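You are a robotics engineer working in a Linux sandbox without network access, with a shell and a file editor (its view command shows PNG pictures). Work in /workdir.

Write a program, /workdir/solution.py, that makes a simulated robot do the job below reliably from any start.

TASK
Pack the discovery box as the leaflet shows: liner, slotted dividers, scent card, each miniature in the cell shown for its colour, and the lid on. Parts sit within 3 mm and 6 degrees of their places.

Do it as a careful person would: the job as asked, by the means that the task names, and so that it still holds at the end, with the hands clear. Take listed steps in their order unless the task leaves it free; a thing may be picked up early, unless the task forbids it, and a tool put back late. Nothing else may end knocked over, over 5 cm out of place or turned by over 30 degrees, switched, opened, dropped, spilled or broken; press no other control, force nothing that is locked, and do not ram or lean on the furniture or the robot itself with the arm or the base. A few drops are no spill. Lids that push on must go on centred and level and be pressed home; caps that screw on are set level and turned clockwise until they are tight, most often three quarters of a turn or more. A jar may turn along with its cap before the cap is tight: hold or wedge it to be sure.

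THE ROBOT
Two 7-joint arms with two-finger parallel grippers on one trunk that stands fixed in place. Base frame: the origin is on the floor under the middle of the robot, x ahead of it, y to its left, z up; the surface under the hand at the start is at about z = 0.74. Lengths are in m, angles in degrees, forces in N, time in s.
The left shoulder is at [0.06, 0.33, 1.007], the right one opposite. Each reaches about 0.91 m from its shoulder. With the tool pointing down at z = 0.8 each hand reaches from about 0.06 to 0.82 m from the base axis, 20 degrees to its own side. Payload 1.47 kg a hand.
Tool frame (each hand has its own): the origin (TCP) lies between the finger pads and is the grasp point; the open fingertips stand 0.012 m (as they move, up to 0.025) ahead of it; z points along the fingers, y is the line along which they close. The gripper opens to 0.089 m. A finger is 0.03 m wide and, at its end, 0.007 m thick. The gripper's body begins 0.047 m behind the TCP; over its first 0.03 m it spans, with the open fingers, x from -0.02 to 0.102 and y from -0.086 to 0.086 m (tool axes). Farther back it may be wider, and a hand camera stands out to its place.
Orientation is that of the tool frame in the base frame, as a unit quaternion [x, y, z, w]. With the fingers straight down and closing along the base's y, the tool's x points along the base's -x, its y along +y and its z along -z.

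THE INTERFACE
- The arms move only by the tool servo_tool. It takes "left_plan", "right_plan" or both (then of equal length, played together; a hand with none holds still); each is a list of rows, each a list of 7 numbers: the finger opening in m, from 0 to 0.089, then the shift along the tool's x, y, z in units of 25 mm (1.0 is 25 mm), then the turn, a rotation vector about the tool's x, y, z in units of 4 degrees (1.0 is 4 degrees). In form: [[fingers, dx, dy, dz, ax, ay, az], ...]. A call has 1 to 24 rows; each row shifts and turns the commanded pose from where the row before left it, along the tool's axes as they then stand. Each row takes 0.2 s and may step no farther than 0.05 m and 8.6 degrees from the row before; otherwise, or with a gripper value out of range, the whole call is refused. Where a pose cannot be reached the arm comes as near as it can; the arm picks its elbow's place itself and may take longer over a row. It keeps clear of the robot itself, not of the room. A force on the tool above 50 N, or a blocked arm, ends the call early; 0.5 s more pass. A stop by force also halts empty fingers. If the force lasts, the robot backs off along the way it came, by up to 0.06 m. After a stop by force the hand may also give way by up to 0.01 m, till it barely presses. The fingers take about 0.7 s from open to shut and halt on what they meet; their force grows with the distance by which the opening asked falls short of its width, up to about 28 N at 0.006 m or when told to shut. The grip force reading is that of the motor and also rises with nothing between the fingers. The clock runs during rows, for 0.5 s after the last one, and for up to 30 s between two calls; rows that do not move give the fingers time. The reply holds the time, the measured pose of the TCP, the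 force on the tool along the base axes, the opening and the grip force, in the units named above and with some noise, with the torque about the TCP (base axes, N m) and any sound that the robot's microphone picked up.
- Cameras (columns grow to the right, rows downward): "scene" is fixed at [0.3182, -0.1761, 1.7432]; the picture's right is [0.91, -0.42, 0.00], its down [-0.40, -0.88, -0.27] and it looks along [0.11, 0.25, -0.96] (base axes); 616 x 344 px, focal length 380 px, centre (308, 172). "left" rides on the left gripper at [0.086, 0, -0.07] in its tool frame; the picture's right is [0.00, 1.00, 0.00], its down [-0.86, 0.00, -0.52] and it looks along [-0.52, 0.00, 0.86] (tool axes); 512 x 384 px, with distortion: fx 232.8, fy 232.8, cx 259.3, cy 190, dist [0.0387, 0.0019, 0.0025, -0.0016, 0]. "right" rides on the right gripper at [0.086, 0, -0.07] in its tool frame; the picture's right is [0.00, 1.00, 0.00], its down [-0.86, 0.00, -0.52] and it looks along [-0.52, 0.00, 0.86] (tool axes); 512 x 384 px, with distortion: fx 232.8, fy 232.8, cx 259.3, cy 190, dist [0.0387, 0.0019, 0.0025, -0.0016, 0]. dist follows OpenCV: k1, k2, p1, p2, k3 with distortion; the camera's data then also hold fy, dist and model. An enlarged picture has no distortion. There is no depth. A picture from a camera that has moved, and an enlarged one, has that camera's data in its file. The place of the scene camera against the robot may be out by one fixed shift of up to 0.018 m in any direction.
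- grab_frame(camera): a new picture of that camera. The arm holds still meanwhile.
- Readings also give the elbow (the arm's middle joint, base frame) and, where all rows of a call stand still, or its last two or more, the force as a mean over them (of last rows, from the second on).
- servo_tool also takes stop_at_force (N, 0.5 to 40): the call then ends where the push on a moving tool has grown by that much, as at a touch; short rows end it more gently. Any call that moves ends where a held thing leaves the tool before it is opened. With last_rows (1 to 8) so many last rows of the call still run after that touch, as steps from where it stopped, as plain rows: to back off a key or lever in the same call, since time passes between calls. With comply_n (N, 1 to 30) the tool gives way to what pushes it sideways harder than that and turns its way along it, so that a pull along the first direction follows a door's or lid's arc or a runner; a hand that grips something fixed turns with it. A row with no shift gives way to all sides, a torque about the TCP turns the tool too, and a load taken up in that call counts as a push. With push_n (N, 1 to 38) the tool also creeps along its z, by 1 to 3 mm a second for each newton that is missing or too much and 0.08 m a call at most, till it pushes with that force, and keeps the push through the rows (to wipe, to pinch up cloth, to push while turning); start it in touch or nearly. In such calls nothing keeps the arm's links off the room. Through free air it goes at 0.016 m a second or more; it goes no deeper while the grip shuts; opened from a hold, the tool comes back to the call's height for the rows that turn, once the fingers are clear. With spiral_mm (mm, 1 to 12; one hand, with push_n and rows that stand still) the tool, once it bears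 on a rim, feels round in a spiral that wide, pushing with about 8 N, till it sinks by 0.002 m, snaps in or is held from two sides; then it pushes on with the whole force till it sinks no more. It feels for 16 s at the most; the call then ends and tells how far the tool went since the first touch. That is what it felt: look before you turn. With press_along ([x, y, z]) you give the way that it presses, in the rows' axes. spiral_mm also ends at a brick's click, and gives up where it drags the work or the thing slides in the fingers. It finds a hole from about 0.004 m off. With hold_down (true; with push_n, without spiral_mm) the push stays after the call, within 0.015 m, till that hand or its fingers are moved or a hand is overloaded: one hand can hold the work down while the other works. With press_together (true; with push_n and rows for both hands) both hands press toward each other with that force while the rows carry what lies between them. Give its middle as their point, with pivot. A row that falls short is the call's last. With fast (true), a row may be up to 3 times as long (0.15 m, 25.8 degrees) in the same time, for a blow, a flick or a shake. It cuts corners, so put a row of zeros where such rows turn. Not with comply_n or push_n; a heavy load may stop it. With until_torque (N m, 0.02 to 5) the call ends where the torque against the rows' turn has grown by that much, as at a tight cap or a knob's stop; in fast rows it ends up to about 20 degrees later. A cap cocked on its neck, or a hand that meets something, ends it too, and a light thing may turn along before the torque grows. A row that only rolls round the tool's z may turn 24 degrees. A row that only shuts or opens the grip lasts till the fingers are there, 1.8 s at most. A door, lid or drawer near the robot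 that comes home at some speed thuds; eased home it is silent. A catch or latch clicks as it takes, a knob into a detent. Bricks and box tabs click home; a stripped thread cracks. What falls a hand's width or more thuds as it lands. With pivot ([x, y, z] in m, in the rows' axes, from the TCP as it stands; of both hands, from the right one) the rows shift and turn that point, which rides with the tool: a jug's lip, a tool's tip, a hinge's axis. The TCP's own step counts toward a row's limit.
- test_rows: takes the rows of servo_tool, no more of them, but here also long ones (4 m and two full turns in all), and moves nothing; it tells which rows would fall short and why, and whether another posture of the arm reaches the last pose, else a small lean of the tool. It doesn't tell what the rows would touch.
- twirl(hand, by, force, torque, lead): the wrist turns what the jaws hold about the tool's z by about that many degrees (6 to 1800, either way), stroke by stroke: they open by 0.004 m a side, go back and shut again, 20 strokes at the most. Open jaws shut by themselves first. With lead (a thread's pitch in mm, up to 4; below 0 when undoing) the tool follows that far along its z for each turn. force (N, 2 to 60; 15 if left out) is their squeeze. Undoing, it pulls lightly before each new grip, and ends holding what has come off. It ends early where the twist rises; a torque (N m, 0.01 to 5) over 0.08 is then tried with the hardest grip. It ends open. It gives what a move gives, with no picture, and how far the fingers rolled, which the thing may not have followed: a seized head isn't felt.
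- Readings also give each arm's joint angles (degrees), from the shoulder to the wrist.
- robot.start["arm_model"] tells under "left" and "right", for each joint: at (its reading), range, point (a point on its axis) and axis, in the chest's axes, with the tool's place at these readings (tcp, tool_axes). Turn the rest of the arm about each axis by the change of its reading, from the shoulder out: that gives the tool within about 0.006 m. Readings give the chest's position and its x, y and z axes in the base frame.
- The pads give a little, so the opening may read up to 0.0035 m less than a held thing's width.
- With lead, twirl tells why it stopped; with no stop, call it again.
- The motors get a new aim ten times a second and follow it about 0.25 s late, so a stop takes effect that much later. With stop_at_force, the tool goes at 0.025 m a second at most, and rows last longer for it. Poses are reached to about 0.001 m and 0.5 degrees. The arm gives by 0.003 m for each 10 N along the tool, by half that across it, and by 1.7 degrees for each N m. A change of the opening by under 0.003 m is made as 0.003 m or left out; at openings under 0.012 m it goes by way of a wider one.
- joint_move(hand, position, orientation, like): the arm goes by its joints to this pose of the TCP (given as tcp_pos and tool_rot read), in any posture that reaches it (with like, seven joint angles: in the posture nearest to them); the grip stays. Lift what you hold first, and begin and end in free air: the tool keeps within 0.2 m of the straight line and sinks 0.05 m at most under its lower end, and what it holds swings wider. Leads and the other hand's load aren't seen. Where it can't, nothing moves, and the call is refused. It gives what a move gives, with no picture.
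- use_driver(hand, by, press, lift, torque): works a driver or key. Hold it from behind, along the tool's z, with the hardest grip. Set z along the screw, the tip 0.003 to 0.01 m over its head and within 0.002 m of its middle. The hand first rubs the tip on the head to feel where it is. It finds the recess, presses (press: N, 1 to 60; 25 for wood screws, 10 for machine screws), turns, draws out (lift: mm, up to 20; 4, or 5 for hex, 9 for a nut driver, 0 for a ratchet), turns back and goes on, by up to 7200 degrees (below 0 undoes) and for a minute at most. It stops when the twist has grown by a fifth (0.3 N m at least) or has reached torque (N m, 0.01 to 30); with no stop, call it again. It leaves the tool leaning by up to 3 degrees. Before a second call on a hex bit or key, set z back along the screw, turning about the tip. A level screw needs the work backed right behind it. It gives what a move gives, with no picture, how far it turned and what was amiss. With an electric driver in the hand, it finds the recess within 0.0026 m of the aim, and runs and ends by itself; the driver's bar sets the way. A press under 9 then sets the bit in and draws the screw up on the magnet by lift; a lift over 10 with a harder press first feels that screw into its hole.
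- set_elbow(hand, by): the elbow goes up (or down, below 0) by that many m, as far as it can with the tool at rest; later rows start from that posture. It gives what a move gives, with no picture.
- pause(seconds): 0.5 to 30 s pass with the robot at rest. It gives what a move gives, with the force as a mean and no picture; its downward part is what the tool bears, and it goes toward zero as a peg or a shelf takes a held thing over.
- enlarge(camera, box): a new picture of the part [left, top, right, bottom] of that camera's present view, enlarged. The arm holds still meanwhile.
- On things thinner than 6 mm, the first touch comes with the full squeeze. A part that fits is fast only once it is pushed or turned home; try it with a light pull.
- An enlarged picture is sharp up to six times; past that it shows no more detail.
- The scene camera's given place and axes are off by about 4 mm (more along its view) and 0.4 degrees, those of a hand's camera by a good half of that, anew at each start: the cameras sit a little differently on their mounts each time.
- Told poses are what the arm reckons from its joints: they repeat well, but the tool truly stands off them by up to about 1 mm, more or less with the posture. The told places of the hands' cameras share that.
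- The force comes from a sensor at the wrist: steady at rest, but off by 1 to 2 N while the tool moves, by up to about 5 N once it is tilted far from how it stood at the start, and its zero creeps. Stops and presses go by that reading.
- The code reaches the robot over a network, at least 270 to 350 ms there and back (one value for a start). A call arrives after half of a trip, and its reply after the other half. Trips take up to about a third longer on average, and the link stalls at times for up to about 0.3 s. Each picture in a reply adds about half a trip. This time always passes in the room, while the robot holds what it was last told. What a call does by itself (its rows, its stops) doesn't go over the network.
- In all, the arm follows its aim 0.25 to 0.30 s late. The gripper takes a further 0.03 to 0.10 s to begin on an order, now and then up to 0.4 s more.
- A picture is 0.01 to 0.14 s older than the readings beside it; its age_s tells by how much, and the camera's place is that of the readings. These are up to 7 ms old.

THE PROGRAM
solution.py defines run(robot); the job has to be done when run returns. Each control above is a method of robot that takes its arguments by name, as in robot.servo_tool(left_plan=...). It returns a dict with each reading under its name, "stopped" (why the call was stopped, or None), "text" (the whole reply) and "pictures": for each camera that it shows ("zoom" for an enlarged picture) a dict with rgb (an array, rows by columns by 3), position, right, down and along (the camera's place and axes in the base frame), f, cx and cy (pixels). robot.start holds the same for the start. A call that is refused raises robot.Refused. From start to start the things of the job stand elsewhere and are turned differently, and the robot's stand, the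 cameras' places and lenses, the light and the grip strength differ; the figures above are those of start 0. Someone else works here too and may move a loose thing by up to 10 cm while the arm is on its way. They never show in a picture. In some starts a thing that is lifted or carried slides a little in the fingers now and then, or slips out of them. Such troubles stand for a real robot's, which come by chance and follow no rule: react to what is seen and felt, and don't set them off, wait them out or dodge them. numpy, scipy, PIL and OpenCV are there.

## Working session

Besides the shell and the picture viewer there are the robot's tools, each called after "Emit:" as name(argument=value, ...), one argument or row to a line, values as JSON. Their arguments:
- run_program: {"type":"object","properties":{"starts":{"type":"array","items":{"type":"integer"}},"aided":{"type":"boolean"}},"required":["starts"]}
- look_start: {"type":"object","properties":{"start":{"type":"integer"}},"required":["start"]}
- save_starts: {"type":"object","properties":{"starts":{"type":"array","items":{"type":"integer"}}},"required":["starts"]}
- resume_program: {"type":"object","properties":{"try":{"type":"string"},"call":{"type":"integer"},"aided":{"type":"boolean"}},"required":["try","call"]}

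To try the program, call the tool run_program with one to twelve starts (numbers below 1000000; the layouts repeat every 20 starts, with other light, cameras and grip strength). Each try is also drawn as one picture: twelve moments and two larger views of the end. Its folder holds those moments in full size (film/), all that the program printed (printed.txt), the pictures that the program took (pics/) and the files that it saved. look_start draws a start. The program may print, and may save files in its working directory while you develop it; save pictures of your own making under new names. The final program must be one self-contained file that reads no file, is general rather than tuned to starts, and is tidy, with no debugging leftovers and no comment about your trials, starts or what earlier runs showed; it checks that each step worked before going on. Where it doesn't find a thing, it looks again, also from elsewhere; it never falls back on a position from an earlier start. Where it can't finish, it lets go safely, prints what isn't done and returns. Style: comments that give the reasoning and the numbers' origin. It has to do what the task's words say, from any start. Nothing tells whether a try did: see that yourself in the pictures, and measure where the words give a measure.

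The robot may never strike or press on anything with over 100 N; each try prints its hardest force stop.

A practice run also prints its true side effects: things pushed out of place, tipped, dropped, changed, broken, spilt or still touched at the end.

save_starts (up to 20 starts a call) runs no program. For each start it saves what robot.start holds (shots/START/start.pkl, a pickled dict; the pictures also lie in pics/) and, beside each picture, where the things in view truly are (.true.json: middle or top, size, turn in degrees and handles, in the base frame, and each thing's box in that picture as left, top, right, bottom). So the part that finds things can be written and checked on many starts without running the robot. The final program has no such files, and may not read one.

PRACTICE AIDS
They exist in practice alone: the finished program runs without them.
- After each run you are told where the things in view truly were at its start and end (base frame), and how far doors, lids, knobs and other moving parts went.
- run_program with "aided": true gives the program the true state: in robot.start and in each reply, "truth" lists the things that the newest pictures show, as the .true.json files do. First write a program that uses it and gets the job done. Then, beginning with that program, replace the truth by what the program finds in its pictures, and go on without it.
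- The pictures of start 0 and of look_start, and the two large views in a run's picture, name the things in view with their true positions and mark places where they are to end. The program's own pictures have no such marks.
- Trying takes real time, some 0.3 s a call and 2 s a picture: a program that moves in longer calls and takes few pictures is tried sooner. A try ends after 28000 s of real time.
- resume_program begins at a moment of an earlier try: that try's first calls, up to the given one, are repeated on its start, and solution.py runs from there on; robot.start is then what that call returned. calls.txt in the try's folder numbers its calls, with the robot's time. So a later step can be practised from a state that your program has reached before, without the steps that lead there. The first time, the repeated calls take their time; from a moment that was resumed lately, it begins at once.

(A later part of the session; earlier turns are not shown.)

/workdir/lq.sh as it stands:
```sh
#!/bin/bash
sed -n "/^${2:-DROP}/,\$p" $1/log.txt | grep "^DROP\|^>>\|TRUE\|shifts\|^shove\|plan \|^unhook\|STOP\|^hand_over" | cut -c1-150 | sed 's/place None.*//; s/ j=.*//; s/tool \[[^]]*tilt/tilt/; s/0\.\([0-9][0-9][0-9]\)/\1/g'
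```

Emit:
run_program(
  starts=[1005,1008,1002,1013],
  aided=true,
)

```text
start 1005: the program ran to its end; ended at 1193 s after 411 calls; force stops 1, the hardest at 50 N; side effects: none; picture: runs/064_start1005/film.png
truly, at the start (base frame, m): discovery box middle [0.58, 0.019, 0.757], turned 0.0 degrees; grooved liner middle [0.629, 0.227, 0.761], turned 48.0 degrees; black divider middle [0.364, 0.312, 0.77], turned -99.0 degrees; yellow divider middle [0.424, 0.302, 0.77], turned -99.0 degrees; black divider middle [0.394, 0.307, 0.77], turned -99.0 degrees; yellow divider middle [0.453, 0.298, 0.77], turned -99.0 degrees; scent card middle [0.483, 0.293, 0.773], turned -99.0 degrees; red miniature middle [0.643, -0.112, 0.768], turned 61.0 degrees; orange miniature middle [0.575, -0.302, 0.768], turned 151.0 degrees; yellow miniature middle [0.374, 0.0, 0.768], turned 83.0 degrees; green miniature middle [0.708, 0.087, 0.768], turned -135.0 degrees; teal miniature middle [0.509, -0.202, 0.768], turned 170.0 degrees; blue miniature middle [0.567, -0.359, 0.768], turned 44.0 degrees; purple miniature middle [0.503, 0.146, 0.77], turned -46.0 degrees; pink miniature middle [0.388, -0.062, 0.768], turned 5.0 degrees; white miniature middle [0.484, -0.03, 0.77], turned 8.0 degrees
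truly, at the end (base frame, m): discovery box middle [0.58, 0.019, 0.757], turned 0.0 degrees; grooved liner middle [0.58, 0.019, 0.766], turned 0.0 degrees; black divider middle [0.581, 0.033, 0.764], turned 0.0 degrees; yellow divider middle [0.597, 0.016, 0.764], turned 90.0 degrees; black divider middle [0.58, 0.0, 0.764], turned 180.0 degrees; yellow divider middle [0.564, 0.016, 0.764], turned 90.0 degrees; scent card middle [0.477, 0.293, 0.773], turned -98.0 degrees; red miniature middle [0.643, -0.112, 0.768], turned 61.0 degrees; orange miniature middle [0.575, -0.302, 0.768], turned 151.0 degrees; yellow miniature middle [0.374, 0.0, 0.768], turned 83.0 degrees; green miniature middle [0.708, 0.087, 0.768], turned -135.0 degrees; teal miniature middle [0.509, -0.202, 0.768], turned 170.0 degrees; blue miniature middle [0.567, -0.359, 0.768], turned 44.0 degrees; purple miniature middle [0.503, 0.146, 0.77], turned -46.0 degrees; pink miniature middle [0.388, -0.062, 0.768], turned 5.0 degrees; white miniature middle [0.484, -0.03, 0.77], turned 8.0 degrees
Trouble: the first black divider slipped out of the fingers.
Trouble: the second black divider slipped out of the fingers.
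Trouble: the first yellow divider slipped out of the fingers.
Trouble: the second yellow divider slipped out of the fingers.
Not done: end of practice. Not packed: scent card, red miniature, orange miniature, yellow miniature, green miniature, teal miniature, blue miniature, purple miniature, pink miniature, white miniature, lid.

start 1008: the program ran to its end; ended at 1223 s after 422 calls; force stops 0; side effects: none; picture: runs/064_start1008/film.png
truly, at the start (base frame, m): discovery box middle [0.609, 0.033, 0.757], turned 144.0 degrees; grooved liner middle [0.59, 0.209, 0.76], turned 151.0 degrees; black divider middle [0.336, 0.203, 0.77], turned -93.0 degrees; yellow divider middle [0.396, 0.2, 0.77], turned -93.0 degrees; black divider middle [0.366, 0.202, 0.77], turned -93.0 degrees; yellow divider middle [0.426, 0.198, 0.77], turned -93.0 degrees; scent card middle [0.456, 0.197, 0.773], turned -93.0 degrees; red miniature middle [0.599, -0.225, 0.768], turned 83.0 degrees; orange miniature middle [0.613, -0.145, 0.77], turned 7.0 degrees; yellow miniature middle [0.382, -0.171, 0.768], turned 147.0 degrees; green miniature middle [0.342, -0.007, 0.768], turned 33.0 degrees; teal miniature middle [0.646, -0.333, 0.768], turned 27.0 degrees; blue miniature middle [0.522, -0.182, 0.768], turned 41.0 degrees; purple miniature middle [0.488, 0.036, 0.77], turned 26.0 degrees; pink miniature middle [0.467, -0.075, 0.77], turned 120.0 degrees; white miniature middle [0.568, -0.345, 0.768], turned -71.0 degrees
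truly, at the end (base frame, m): discovery box middle [0.609, 0.033, 0.757], turned 143.0 degrees; grooved liner middle [0.609, 0.033, 0.766], turned -37.0 degrees; black divider middle [0.618, 0.044, 0.764], turned -37.0 degrees; yellow divider middle [0.621, 0.021, 0.764], turned -127.0 degrees; black divider middle [0.598, 0.018, 0.764], turned 143.0 degrees; yellow divider middle [0.595, 0.04, 0.764], turned 53.0 degrees; scent card middle [0.458, 0.187, 0.773], turned -93.0 degrees; red miniature middle [0.599, -0.225, 0.768], turned 83.0 degrees; orange miniature middle [0.613, -0.145, 0.77], turned 7.0 degrees; yellow miniature middle [0.382, -0.171, 0.768], turned 147.0 degrees; green miniature middle [0.342, -0.007, 0.768], turned 33.0 degrees; teal miniature middle [0.646, -0.333, 0.768], turned 27.0 degrees; blue miniature middle [0.522, -0.182, 0.768], turned 41.0 degrees; purple miniature middle [0.488, 0.036, 0.77], turned 26.0 degrees; pink miniature middle [0.467, -0.075, 0.77], turned 120.0 degrees; white miniature middle [0.568, -0.345, 0.768], turned -71.0 degrees
Trouble: the first black divider slipped out of the fingers.
Trouble: the second black divider slipped out of the fingers.
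Trouble: the first yellow divider slipped out of the fingers.
Trouble: the second yellow divider slipped out of the fingers.
Not done: end of practice. Not packed: scent card, red miniature, orange miniature, yellow miniature, green miniature, teal miniature, blue miniature, purple miniature, pink miniature, white miniature, lid.

start 1002: the program ran to its end; ended at 1524 s after 492 calls; force stops 0; side effects: none; picture: runs/064_start1002/film.png
truly, at the start (base frame, m): discovery box middle [0.672, 0.069, 0.757], turned -47.0 degrees; grooved liner middle [0.681, 0.295, 0.76], turned 178.0 degrees; black divider middle [0.387, 0.3, 0.77], turned -94.0 degrees; yellow divider middle [0.447, 0.297, 0.77], turned -94.0 degrees; black divider middle [0.417, 0.299, 0.77], turned -94.0 degrees; yellow divider middle [0.477, 0.295, 0.77], turned -94.0 degrees; scent card middle [0.507, 0.293, 0.773], turned -94.0 degrees; red miniature middle [0.881, -0.165, 0.768], turned -71.0 degrees; orange miniature middle [0.403, -0.234, 0.768], turned -30.0 degrees; yellow miniature middle [0.462, -0.003, 0.768], turned -49.0 degrees; green miniature middle [0.678, -0.338, 0.768], turned 115.0 degrees; teal miniature middle [0.456, -0.142, 0.768], turned -1.0 degrees; blue miniature middle [0.576, -0.358, 0.768], turned 50.0 degrees; purple miniature middle [0.648, -0.136, 0.768], turned -104.0 degrees; pink miniature middle [0.403, -0.122, 0.768], turned -165.0 degrees; white miniature middle [0.563, -0.265, 0.768], turned -18.0 degrees
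truly, at the end (base frame, m): discovery box middle [0.673, 0.069, 0.757], turned -47.0 degrees; grooved liner middle [0.673, 0.07, 0.766], turned 133.0 degrees; black divider middle [0.663, 0.061, 0.764], turned 133.0 degrees; yellow divider middle [0.664, 0.084, 0.764], turned 43.0 degrees; black divider middle [0.688, 0.084, 0.764], turned -47.0 degrees; yellow divider middle [0.686, 0.06, 0.764], turned 43.0 degrees; scent card middle [0.51, 0.288, 0.773], turned -94.0 degrees; red miniature middle [0.881, -0.165, 0.768], turned -71.0 degrees; orange miniature middle [0.403, -0.234, 0.768], turned -30.0 degrees; yellow miniature middle [0.462, -0.003, 0.768], turned -49.0 degrees; green miniature middle [0.678, -0.338, 0.768], turned 115.0 degrees; teal miniature middle [0.456, -0.142, 0.768], turned -1.0 degrees; blue miniature middle [0.576, -0.358, 0.768], turned 50.0 degrees; purple miniature middle [0.648, -0.136, 0.768], turned -104.0 degrees; pink miniature middle [0.403, -0.122, 0.768], turned -165.0 degrees; white miniature middle [0.563, -0.265, 0.768], turned -18.0 degrees
Trouble: the first black divider slipped out of the fingers.
Trouble: the fingers missed the first black divider.
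Trouble: the second black divider slipped out of the fingers.
Trouble: the first yellow divider slipped out of the fingers.
Trouble: the left hand did not arrive (155 mm short).
Trouble: the second yellow divider slipped out of the fingers.
Trouble: the left hand did not arrive (191 mm short).
Not done: end of practice. Not packed: scent card, red miniature, orange miniature, yellow miniature, green miniature, teal miniature, blue miniature, purple miniature, pink miniature, white miniature, lid.

start 1013: the program ran to its end; ended at 1637 s after 585 calls; force stops 0; side effects: set upper is still touched; set card is still touched; picture: runs/064_start1013/film.png
truly, at the start (base frame, m): discovery box middle [0.518, -0.03, 0.757], turned -24.0 degrees; grooved liner middle [0.559, 0.255, 0.76], turned -72.0 degrees; black divider middle [0.316, 0.278, 0.77], turned -100.0 degrees; yellow divider middle [0.375, 0.268, 0.77], turned -100.0 degrees; black divider middle [0.346, 0.273, 0.77], turned -100.0 degrees; yellow divider middle [0.405, 0.262, 0.77], turned -100.0 degrees; scent card middle [0.434, 0.257, 0.773], turned -100.0 degrees; red miniature middle [0.505, -0.29, 0.768], turned 73.0 degrees; orange miniature middle [0.356, -0.344, 0.768], turned -53.0 degrees; yellow miniature middle [0.396, 0.009, 0.769], turned 41.0 degrees; green miniature middle [0.657, 0.128, 0.768], turned -62.0 degrees; teal miniature middle [0.586, -0.282, 0.768], turned -104.0 degrees; blue miniature middle [0.581, -0.42, 0.768], turned 151.0 degrees; purple miniature middle [0.407, 0.084, 0.77], turned 75.0 degrees; pink miniature middle [0.675, -0.296, 0.768], turned -24.0 degrees; white miniature middle [0.546, -0.195, 0.768], turned -168.0 degrees
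truly, at the end (base frame, m): discovery box middle [0.528, -0.025, 0.757], turned -18.0 degrees; grooved liner middle [0.529, -0.026, 0.779], turned -18.0 degrees; black divider middle [0.534, -0.009, 0.764], turned -18.0 degrees; yellow divider middle [0.544, -0.032, 0.773], turned 72.0 degrees; black divider middle [0.524, -0.042, 0.764], turned 162.0 degrees; yellow divider middle [0.574, 0.222, 0.827], turned 0.0 degrees; scent card middle [0.575, 0.224, 0.82], turned 0.0 degrees; red miniature middle [0.505, -0.29, 0.768], turned 73.0 degrees; orange miniature middle [0.356, -0.344, 0.768], turned -53.0 degrees; yellow miniature middle [0.396, 0.009, 0.769], turned 41.0 degrees; green miniature middle [0.657, 0.128, 0.768], turned -62.0 degrees; teal miniature middle [0.586, -0.282, 0.768], turned -104.0 degrees; blue miniature middle [0.581, -0.42, 0.768], turned 151.0 degrees; purple miniature middle [0.407, 0.084, 0.77], turned 75.0 degrees; pink miniature middle [0.675, -0.296, 0.768], turned -24.0 degrees; white miniature middle [0.546, -0.195, 0.768], turned -168.0 degrees
Trouble: the first black divider slipped out of the fingers.
Trouble: the second black divider slipped out of the fingers.
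Trouble: the first yellow divider slipped out of the fingers.
Trouble: the second yellow divider slipped out of the fingers.
Trouble: the left hand did not arrive (4 mm short).
Trouble: the left hand did not arrive (5 mm short).
Trouble: the left hand did not arrive (4 mm short).
The liner is not where it was; looking for it.
The liner is not where it was; looking for it.
The liner is not where it was; looking for it.
The liner is not where it was; looking for it.
The liner is not where it was; looking for it.
The liner is not where it was; looking for it.
Trouble: the liner does not show under the second yellow divider.
The liner is not where it was; looking for it.
The liner is not where it was; looking for it.
The liner is not where it was; looking for it.
The liner is not where it was; looking for it.
The liner is not where it was; looking for it.
Not done: the liner was not found. Not packed: second yellow divider, scent card, red miniature, orange miniature, yellow miniature, green miniature, teal miniature, blue miniature, purple miniature, pink miniature, white miniature, lid.
Trouble: the spot for the second yellow divider is not free.
Trouble: the spot for the second yellow divider is not free.
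```

```bash
cd /workdir && ./lq.sh runs/064_start1013 | head -150
```

```text
DROP first black divider
>> Trouble: the first black divider slipped out of the fingers.
   TRUE [([315, 0.28, 763], -101.0, 90), ([346, 273, 0.77], -100.0, 0)]
   shifts 120 best 6.6 direct 11.6 in rack [-1.92, -61.84, 22.05] tilt 90
shove first black divider left  c98
   TRUE [([324, 322, 763], -100.0, 90), ([346, 273, 0.77], -100.0, 0)]
   shifts 0 best inf direct 5.8 in rack [-44.27, -60.79, 22.23] tilt 90
   plan left span 36 tilt 24.8] effort 2.8 
hand_over left  c117
   plan left span 2 tilt 0.9] effort 0.3 
DROP second black divider
>> Trouble: the second black divider slipped out of the fingers.
   TRUE [([524, -019, 764], -24.0, 0), ([358, 264, 771], -101.0, 61)]
   shifts 24 best 6.3 direct 10.9 in rack [6.97, -17.0, 30.36] tilt 60
shove second black divider left  c164
   TRUE [([524, -019, 764], -24.0, 0), ([349, 221, 763], -99.0, 90)]
   shifts 0 best inf direct 3.5 in rack [41.93, -19.8, 21.27] tilt 90
   plan left span 36 tilt 25.1] effort 0.5 
hand_over left  c185
   plan left span 2 tilt 1.4] effort 0.2 
DROP first yellow divider
>> Trouble: the first yellow divider slipped out of the fingers.
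   TRUE [([389, 263, 771], -98.0, 61), ([405, 255, 0.77], -98.0, 4)]
   shifts 48 best 6.4 direct 11.3 in rack [-3.67, 15.0, 24.54] tilt 79
shove first yellow divider left  c227
   TRUE [([381, 218, 0.77], -100.0, 61), ([397, 218, 0.77], -100.0, 4)]
unhook first yellow divider c242
   TRUE [([366, 0.22, 763], -96.0, 90), ([388, 219, 0.77], -98.0, 0)]
   shifts 36 best 7.2 direct 9.0 in rack [0.96, 6.73, 22.58] tilt 90
shove first yellow divider left  c256
   TRUE [([371, 263, 763], -96.0, 90), ([388, 0.22, 0.77], -97.0, 0)]
   shifts 0 best inf direct 6.6 in rack [-41.49, 6.06, 21.96] tilt 90
   plan left span 36 tilt 25.3] effort 3.6 
hand_over left  c276
   plan left span 2 tilt 0.8] effort 0.2 
DROP second yellow divider
>> Trouble: the second yellow divider slipped out of the fingers.
   TRUE [([532, -039, 764], 66.0, 0), ([402, 216, 0.77], -98.0, 60)]
unhook second yellow divider c332
   TRUE [([532, -039, 764], 66.0, 0), ([404, 217, 0.78], -98.0, 0)]
   shifts 0 best inf direct 5.2 in rack [-0.41, 57.99, 40.03] tilt 0
   plan left span 2 tilt 0.4] effort 4.9 
>> Trouble: the left hand did not arrive (4 mm short).
>> Trouble: the left hand did not arrive (5 mm short).
>> Trouble: the left hand did not arrive (4 mm short).
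>> The liner is not where it was; looking for it.
>> The liner is not where it was; looking for it.
>> The liner is not where it was; looking for it.
>> The liner is not where it was; looking for it.
>> The liner is not where it was; looking for it.
>> The liner is not where it was; looking for it.
>> Trouble: the liner does not show under the second yellow divider.
>> The liner is not where it was; looking for it.
>> The liner is not where it was; looking for it.
>> The liner is not where it was; looking for it.
>> The liner is not where it was; looking for it.
>> The liner is not where it was; looking for it.
>> Not done: the liner was not found. Not packed: second yellow divider, scent card, red miniature, orange miniature, yellow miniature, green miniatur
>> Trouble: the spot for the second yellow divider is not free.
>> Trouble: the spot for the second yellow divider is not free.
```

View /workdir/runs/064_start1013/film.png

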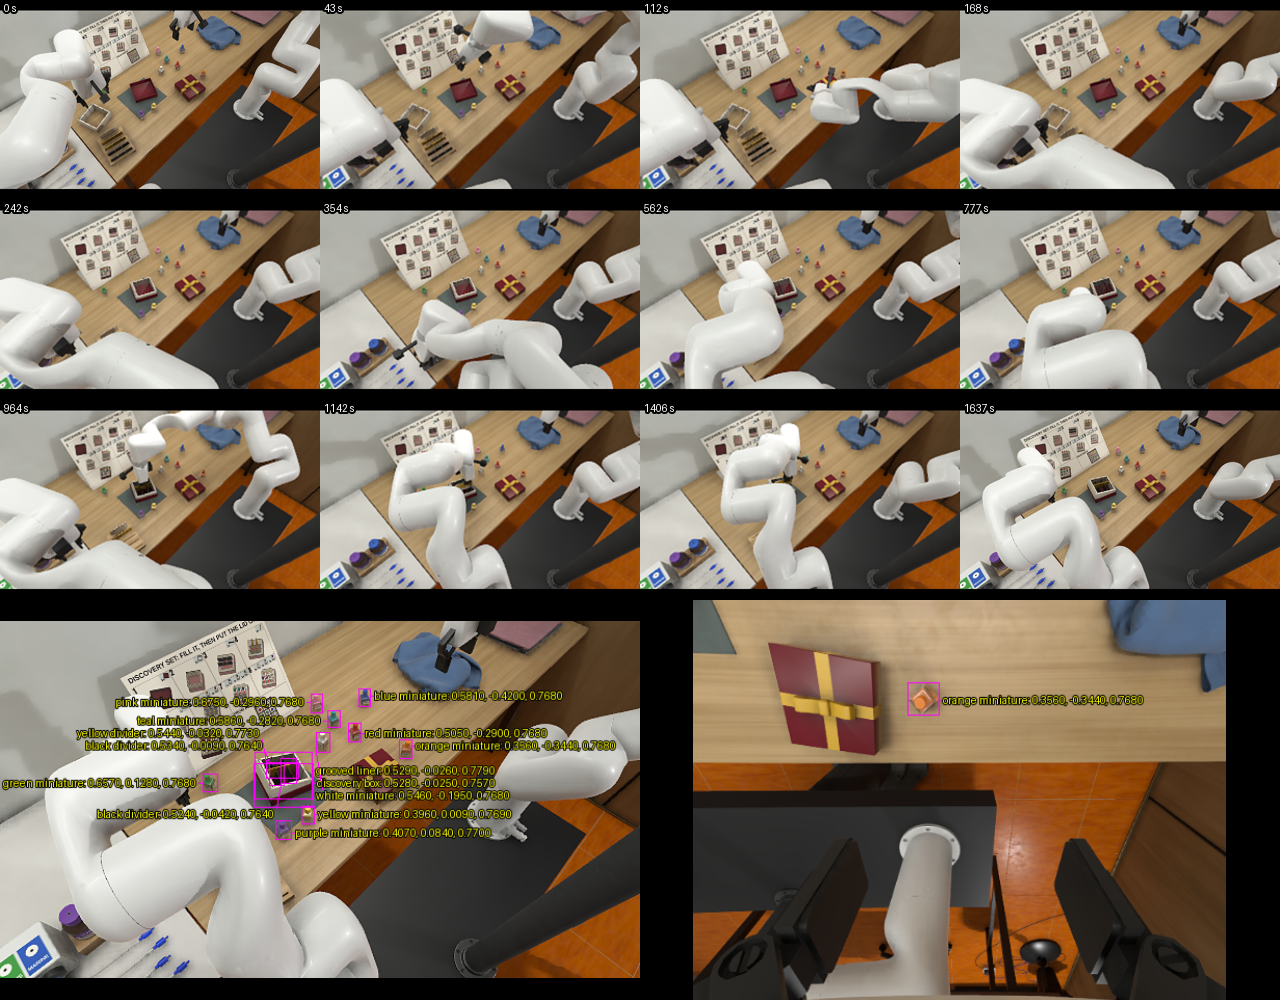

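```bash
cd /workdir && sed -n '/^DROP second yellow/,$p' runs/064_start1013/log.txt | cut -c1-220 | head -90
```

```text
DROP second yellow divider
>> Trouble: the second yellow divider slipped out of the fingers.
locate_fallen second yellow divider  c325
examine_fallen second yellow divider   c325
   fit051 Rack m=0.76 n=109 [359.4 222.0 740.2 yaw -98.1 tilt 0.1] d=[0.65, 1.38, 0.22, 0.01, 0.09, -0.05] 
   loose052 Plate m=0.95 n=125 [386.3 217.6 762.6 yaw -98.4 tilt 62.3] d=[0.0, 0.0, -0.0, 0.0, -0.0, 0.0] merit 1.00 mid [402. 215. 771.] slots 2.64
   TRUE [([0.532, -0.039, 0.764], 66.0, 0), ([0.402, 0.216, 0.77], -98.0, 60)]
unhook second yellow divider c332
   feel l 850>791 short=0.0 err=[0.4, -0.8, 0.7] dF=[-0.9, 0.6, -0.2] dQ=[0.14, 0.05, 0.01] gap=44.3 c334
   feel l 791>781 short=4.6 err=[0.1, -0.9, 4.6] dF=[0.5, 0.0, -0.1] dQ=[-0.05, 0.05, -0.0] gap=44.3 c335
locate_fallen second yellow divider  c338
examine_fallen second yellow divider   c338
   fit053 Rack m=0.93 n=109 [346.9 223.7 740.4 yaw -98.2 tilt 0.5] d=[0.16, -12.55, 0.39, 0.52, 0.06, -0.04] 
   loose054 Plate m=0.86 n=133 [404.1 215.8 762.9 yaw -98.3 tilt 0.4] d=[0.0, 0.0, 0.0, 0.0, -0.0, -0.0] merit 0.78 mid [404. 216. 781.] slots 0.03
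   TRUE [([0.532, -0.039, 0.764], 66.0, 0), ([0.404, 0.217, 0.78], -98.0, 0)]
   shifts 0 best inf direct 5.2 in rack [-0.41, 57.99, 40.03] tilt 0
   plan left span 2 tool [400.9 196.1 811.4 yaw 81.7 tilt 0.4] effort 4.9 place None 0s
pick left second yellow divider  c345 j=[-19, -16, 36, 143, 12, 51, 8] [415.7 214.7 896.1 yaw -179.9 tilt 0.0]
   feel l 834>811 short=0.0 err=[-0.1, -0.4, -0.4] dF=[0.6, -0.4, 0.0] dQ=[-0.1, -0.05, 0.0] gap=10.8 c348
   feel l 811>831 short=0.0 err=[-0.2, 0.3, -0.4] dF=[-0.3, 0.5, 0.1] dQ=[0.01, 0.06, 0.01] gap=3.2 c350
line_up left  c350 j=[-3, -7, 25, 149, 5, 37, -81] [400.7 196.4 831.0 yaw 81.2 tilt 0.4]
   fit055 Liner m=0.97 n=139 [516.8 -33.7 746.8 yaw -24.1 tilt 0.1] d=[-0.25, -2.1, 0.16, -0.07, 0.07, -0.34] 
   fit056 Plate m=0.99 n=97 [501.1 -25.7 812.3 yaw -113.7 tilt 0.0] d=[-0.23, 0.34, -0.09, -0.02, 0.15, -0.02] 
   feel l 845>829 short=1.9 err=[0.2, -0.4, 1.9] dF=[0.0, -0.2, 1.2] dQ=[-0.0, -0.05, -0.02] gap=3.2 c358
   feel l 831>845 short=0.0 err=[0.1, 0.3, -0.6] dF=[-0.1, -0.1, -2.0] dQ=[0.0, 0.1, 0.05] gap=3.2 c359
line_up left  c359 j=[13, 31, 32, 101, -20, 53, -60] [494.0 -45.9 844.3 yaw 65.8 tilt 0.5]
   fit057 Liner m=0.97 n=132 [519.7 -32.1 746.9 yaw -22.2 tilt 0.2] d=[1.91, 2.67, 0.11, -0.05, 0.0, 1.94] 
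   fit058 Plate m=0.91 n=97 [501.2 -27.1 812.4 yaw -114.2 tilt 0.1] d=[-0.04, -0.01, 0.03, -0.04, -0.1, 0.0] 
   feel l 845>829 short=0.0 err=[0.0, -0.4, 1.5] dF=[-0.6, 0.6, 2.4] dQ=[0.08, -0.1, 0.0] gap=3.2 c367
   feel l 829>807 short=23.1 err=[0.1, -0.9, 23.1] dF=[-0.1, -0.2, -1.9] dQ=[-0.02, 0.08, 0.01] gap=3.2 c368
   feel l 830>845 short=0.0 err=[0.3, 0.9, -0.7] dF=[0.3, -0.6, -2.0] dQ=[0.04, 0.05, 0.03] gap=3.2 c369
line_up left  c369 j=[14, 31, 32, 100, -19, 53, -59] [497.3 -44.9 844.3 yaw 68.1 tilt 0.7]
   fit059 Liner m=1.00 n=127 [521.4 -30.1 746.9 yaw -19.9 tilt 0.2] d=[0.89, 2.48, 0.05, 0.0, -0.04, 2.23] 
   fit060 Plate m=0.99 n=97 [504.4 -25.4 811.2 yaw -112.1 tilt 0.8] d=[0.1, -0.17, 0.05, -0.04, 0.08, -0.04] 
   fit061 Plate m=0.99 n=86 [504.4 -25.5 811.1 yaw -112.2 tilt 0.9] d=[0.17, -0.17, 0.03, -0.02, 0.23, 0.0] 
   fit062 Plate m=0.99 n=86 [504.5 -25.6 811.2 yaw -112.2 tilt 0.9] d=[0.19, -0.2, 0.01, -0.02, 0.24, 0.07] 
   feel l 845>829 short=0.0 err=[-0.0, -0.0, 1.7] dF=[-0.9, -0.4, 2.5] dQ=[-0.0, -0.15, -0.05] gap=3.2 c379
   feel l 829>807 short=23.2 err=[-0.1, -0.2, 23.2] dF=[0.4, 0.0, -0.9] dQ=[-0.01, 0.05, 0.02] gap=3.2 c380
   feel l 831>845 short=0.0 err=[0.5, 0.1, 0.2] dF=[0.3, 0.2, -1.4] dQ=[0.01, 0.06, 0.04] gap=3.2 c381
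locate liner  c381
   spot Liner  1.02 [521.9 -29.6 740.0 yaw -19.9 tilt 0.0]
   fit063 Liner m=0.97 n=220 [523.7 -27.6 746.6 yaw -19.7 tilt 0.2] d=[0.96, 2.47, 2.09, -0.18, -0.08, 0.22] 
line_up left  c385 j=[-23, -40, 6, 136, 4, 84, -19] [330.2 400.5 1058.6 yaw 179.8 tilt 0.3]
   fit064 Liner m=1.00 n=128 [522.5 -29.5 746.6 yaw -19.9 tilt 0.1] d=[-0.46, -2.17, -0.01, 0.04, 0.1, -0.22] 
   fit065 Plate m=0.90 n=97 [508.2 -21.4 810.6 yaw -109.4 tilt 0.3] d=[0.16, 0.36, 0.1, -0.04, 0.26, 0.05] 
   fit066 Plate m=1.00 n=97 [508.1 -21.2 810.6 yaw -109.3 tilt 0.2] d=[0.1, 0.48, 0.09, -0.03, 0.14, -0.06] 
   fit067 Plate m=1.00 n=86 [508.2 -21.2 810.2 yaw -109.4 tilt 0.3] d=[-0.08, 0.46, 0.43, 0.01, 0.27, -0.0] 
   feel l 845>829 short=6.3 err=[-0.1, -0.1, 6.3] dF=[-0.2, 0.1, 1.0] dQ=[0.08, 0.01, 0.0] gap=3.2 c397
   feel l 835>845 short=0.0 err=[0.1, -0.0, 0.1] dF=[0.3, -0.7, -0.2] dQ=[-0.04, -0.09, 0.02] gap=3.2 c398
line_up left  c398 j=[14, 32, 31, 99, -20, 54, -57] [500.4 -44.1 845.3 yaw 70.0 tilt 0.2]
   fit068 Liner m=0.96 n=135 [523.3 -29.6 746.7 yaw -20.1 tilt 0.2] d=[0.76, 0.2, 0.13, -0.03, 0.05, -0.2] 
   fit069 Plate m=0.97 n=86 [507.1 -24.3 812.0 yaw -109.8 tilt 0.6] d=[0.02, -0.22, -0.08, 0.04, 0.38, -0.04] 
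   fit070 Plate m=0.98 n=86 [507.1 -24.0 812.1 yaw -109.8 tilt 0.4] d=[-0.12, -0.17, -0.08, 0.04, 0.14, -0.09] 
   fit071 Plate m=0.98 n=86 [507.0 -24.0 811.8 yaw -109.7 tilt 0.6] d=[-0.21, -0.14, 0.14, 0.04, 0.28, -0.19] 
   feel l 845>829 short=0.0 err=[-0.4, -0.7, 1.1] dF=[-0.3, 0.1, 3.8] dQ=[-0.06, -0.03, 0.0] gap=3.2 c408
   feel l 829>807 short=23.2 err=[-0.1, -0.7, 23.2] dF=[-0.2, -0.3, -1.7] dQ=[0.03, -0.01, -0.01] gap=3.2 c409
   feel l 831>845 short=0.0 err=[0.1, 0.7, -0.5] dF=[0.9, -0.3, -1.1] dQ=[-0.07, 0.02, 0.02] gap=3.2 c410
line_up left  c410 j=[14, 32, 31, 99, -20, 54, -57] [500.5 -43.1 844.8 yaw 69.5 tilt 0.4]
   fit072 Liner m=0.98 n=138 [522.9 -30.7 746.8 yaw -20.3 tilt 0.2] d=[-0.01, -1.15, 0.07, 0.03, 0.05, -0.15] 
   fit073 Plate m=1.00 n=97 [507.3 -22.6 811.9 yaw -109.8 tilt 0.3] d=[-0.33, -0.0, -0.06, -0.07, -0.36, 0.05] 
   fit074 Plate m=1.00 n=97 [507.2 -22.8 811.9 yaw -109.9 tilt 0.2] d=[-0.26, 0.0, -0.07, -0.1, -0.26, 0.09] 
   fit075 Plate m=1.00 n=97 [507.2 -23.1 811.6 yaw -110.0 tilt 0.2] d=[-0.13, -0.04, 0.03, -0.08, 0.11, 0.19] 
   feel l 845>829 short=5.4 err=[-0.3, -0.2, 5.4] dF=[0.6, 0.0, 1.1] dQ=[0.01, 0.05, 0.02] gap=3.2 c420
   feel l 835>845 short=0.0 err=[-0.1, 0.4, 0.1] dF=[0.2, 0.1, -1.0] dQ=[0.03, -0.0, 0.01] gap=3.2 c421
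line_up left  c421 j=[14, 32, 31, 99, -20, 54, -58] [501.2 -44.6 844.8 yaw 69.6 tilt 0.3]
   fit076 Liner m=0.98 n=132 [524.0 -30.8 746.8 yaw -20.4 tilt 0.2] d=[1.07, 0.22, -0.04, 0.03, 0.02, -0.18] 
   fit077 Plate m=0.94 n=86 [507.4 -25.1 811.5 yaw -110.4 tilt 0.2] d=[0.5, 0.17, 0.25, 0.03, 0.3, 0.1] 
   fit078 Plate m=0.97 n=86 [507.4 -24.9 811.5 yaw -110.4 tilt 0.1] d=[0.39, 0.18, 0.25, 0.03, 0.11, 0.08] 
   fit079 Plate m=0.97 n=86 [507.5 -24.9 811.1 yaw -110.4 tilt 0.2] d=[0.29, 0.16, 0.55, 0.03, 0.34, 0.15] 
   feel l 845>829 short=5.2 err=[-0.4, -0.2, 5.2] dF=[-0.2, 0.0, 0.8] dQ=[-0.08, 0.01, -0.01] gap=3.2 c431
   feel l 834>844 short=0.0 err=[0.5, 0.6, -0.2] dF=[0.3, 0.5, -0.8] dQ=[-0.02, 0.04, -0.0] gap=3.2 c432
locate liner  c432
   joint_move [-14.5, -39.3, 0.1, 135.5, -0.1, 83.9, -14.5] [0.3306, 0.3998, 1.0605] c435
   spot Liner  0.99 [524.5 -32.3 740.0 yaw -20.4 tilt 0.0]
   fit080 Liner m=0.96 n=226 [525.8 -29.3 746.4 yaw -20.4 tilt 0.2] d=[0.15, 3.32, 1.93, -0.19, -0.12, 0.06] 
line_up left  c437 j=[-14, -39, 0, 136, 0, 84, -14] [330.6 399.8 1060.5 yaw 180.0 tilt 0.3]
   fit081 Liner m=0.98 n=130 [524.9 -30.9 746.5 yaw -20.6 tilt 0.2] d=[-0.23, -1.82, 0.11, 0.05, 0.05, -0.25] 
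   fit082 Plate m=0.95 n=97 [509.9 -24.6 813.3 yaw -110.1 tilt 0.4] d=[0.2, -0.31, 0.16, -0.0, 0.02, -0.07] 
   fit083 Plate m=0.98 n=86 [509.9 -24.4 813.4 yaw -110.1 tilt 0.3] d=[0.14, -0.23, 0.15, 0.07, -0.11, -0.12] 
   fit084 Plate m=0.99 n=86 [510.0 -24.0 813.2 yaw -110.0 tilt 0.1] d=[-0.13, -0.19, 0.38, 0.07, -0.34, -0.23] 
>> Trouble: the left hand did not arrive (4 mm short).
line_up left  c447 j=[21, 30, 23, 99, -15, 54, -61] [502.7 -46.2 848.3 yaw 69.4 tilt 0.4]
   joint_move [-13.8, -39.5, -0.4, 135.6, -0.4, 83.9, -14.4] [0.3301, 0.4, 1.0599] c451
   fit085 Liner m=0.99 n=129 [524.7 -31.4 746.6 yaw -20.6 tilt 0.2] d=[-0.03, -0.57, 0.03, -0.04, 0.06, 0.06] 
   fit086 Plate m=1.00 n=97 [512.4 -24.7 812.9 yaw -110.2 tilt 0.5] d=[0.46, -0.04, 0.24, -0.03, 0.17, -0.01] 
>> Trouble: the left hand did not arrive (5 mm short).
line_up left  c458 j=[22, 30, 22, 99, -14, 54, -61] [503.5 -45.1 848.6 yaw 69.1 tilt 0.6]
   joint_move [-14.1, -39.5, -0.3, 135.5, -0.1, 84.0, -14.6] [0.33, 0.3997, 1.0608] c462
>> Trouble: the left hand did not arrive (4 mm short).
line_up left  c464 j=[21, 30, 23, 98, -14, 55, -62] [504.4 -42.4 856.6 yaw 69.5 tilt 0.4]
```

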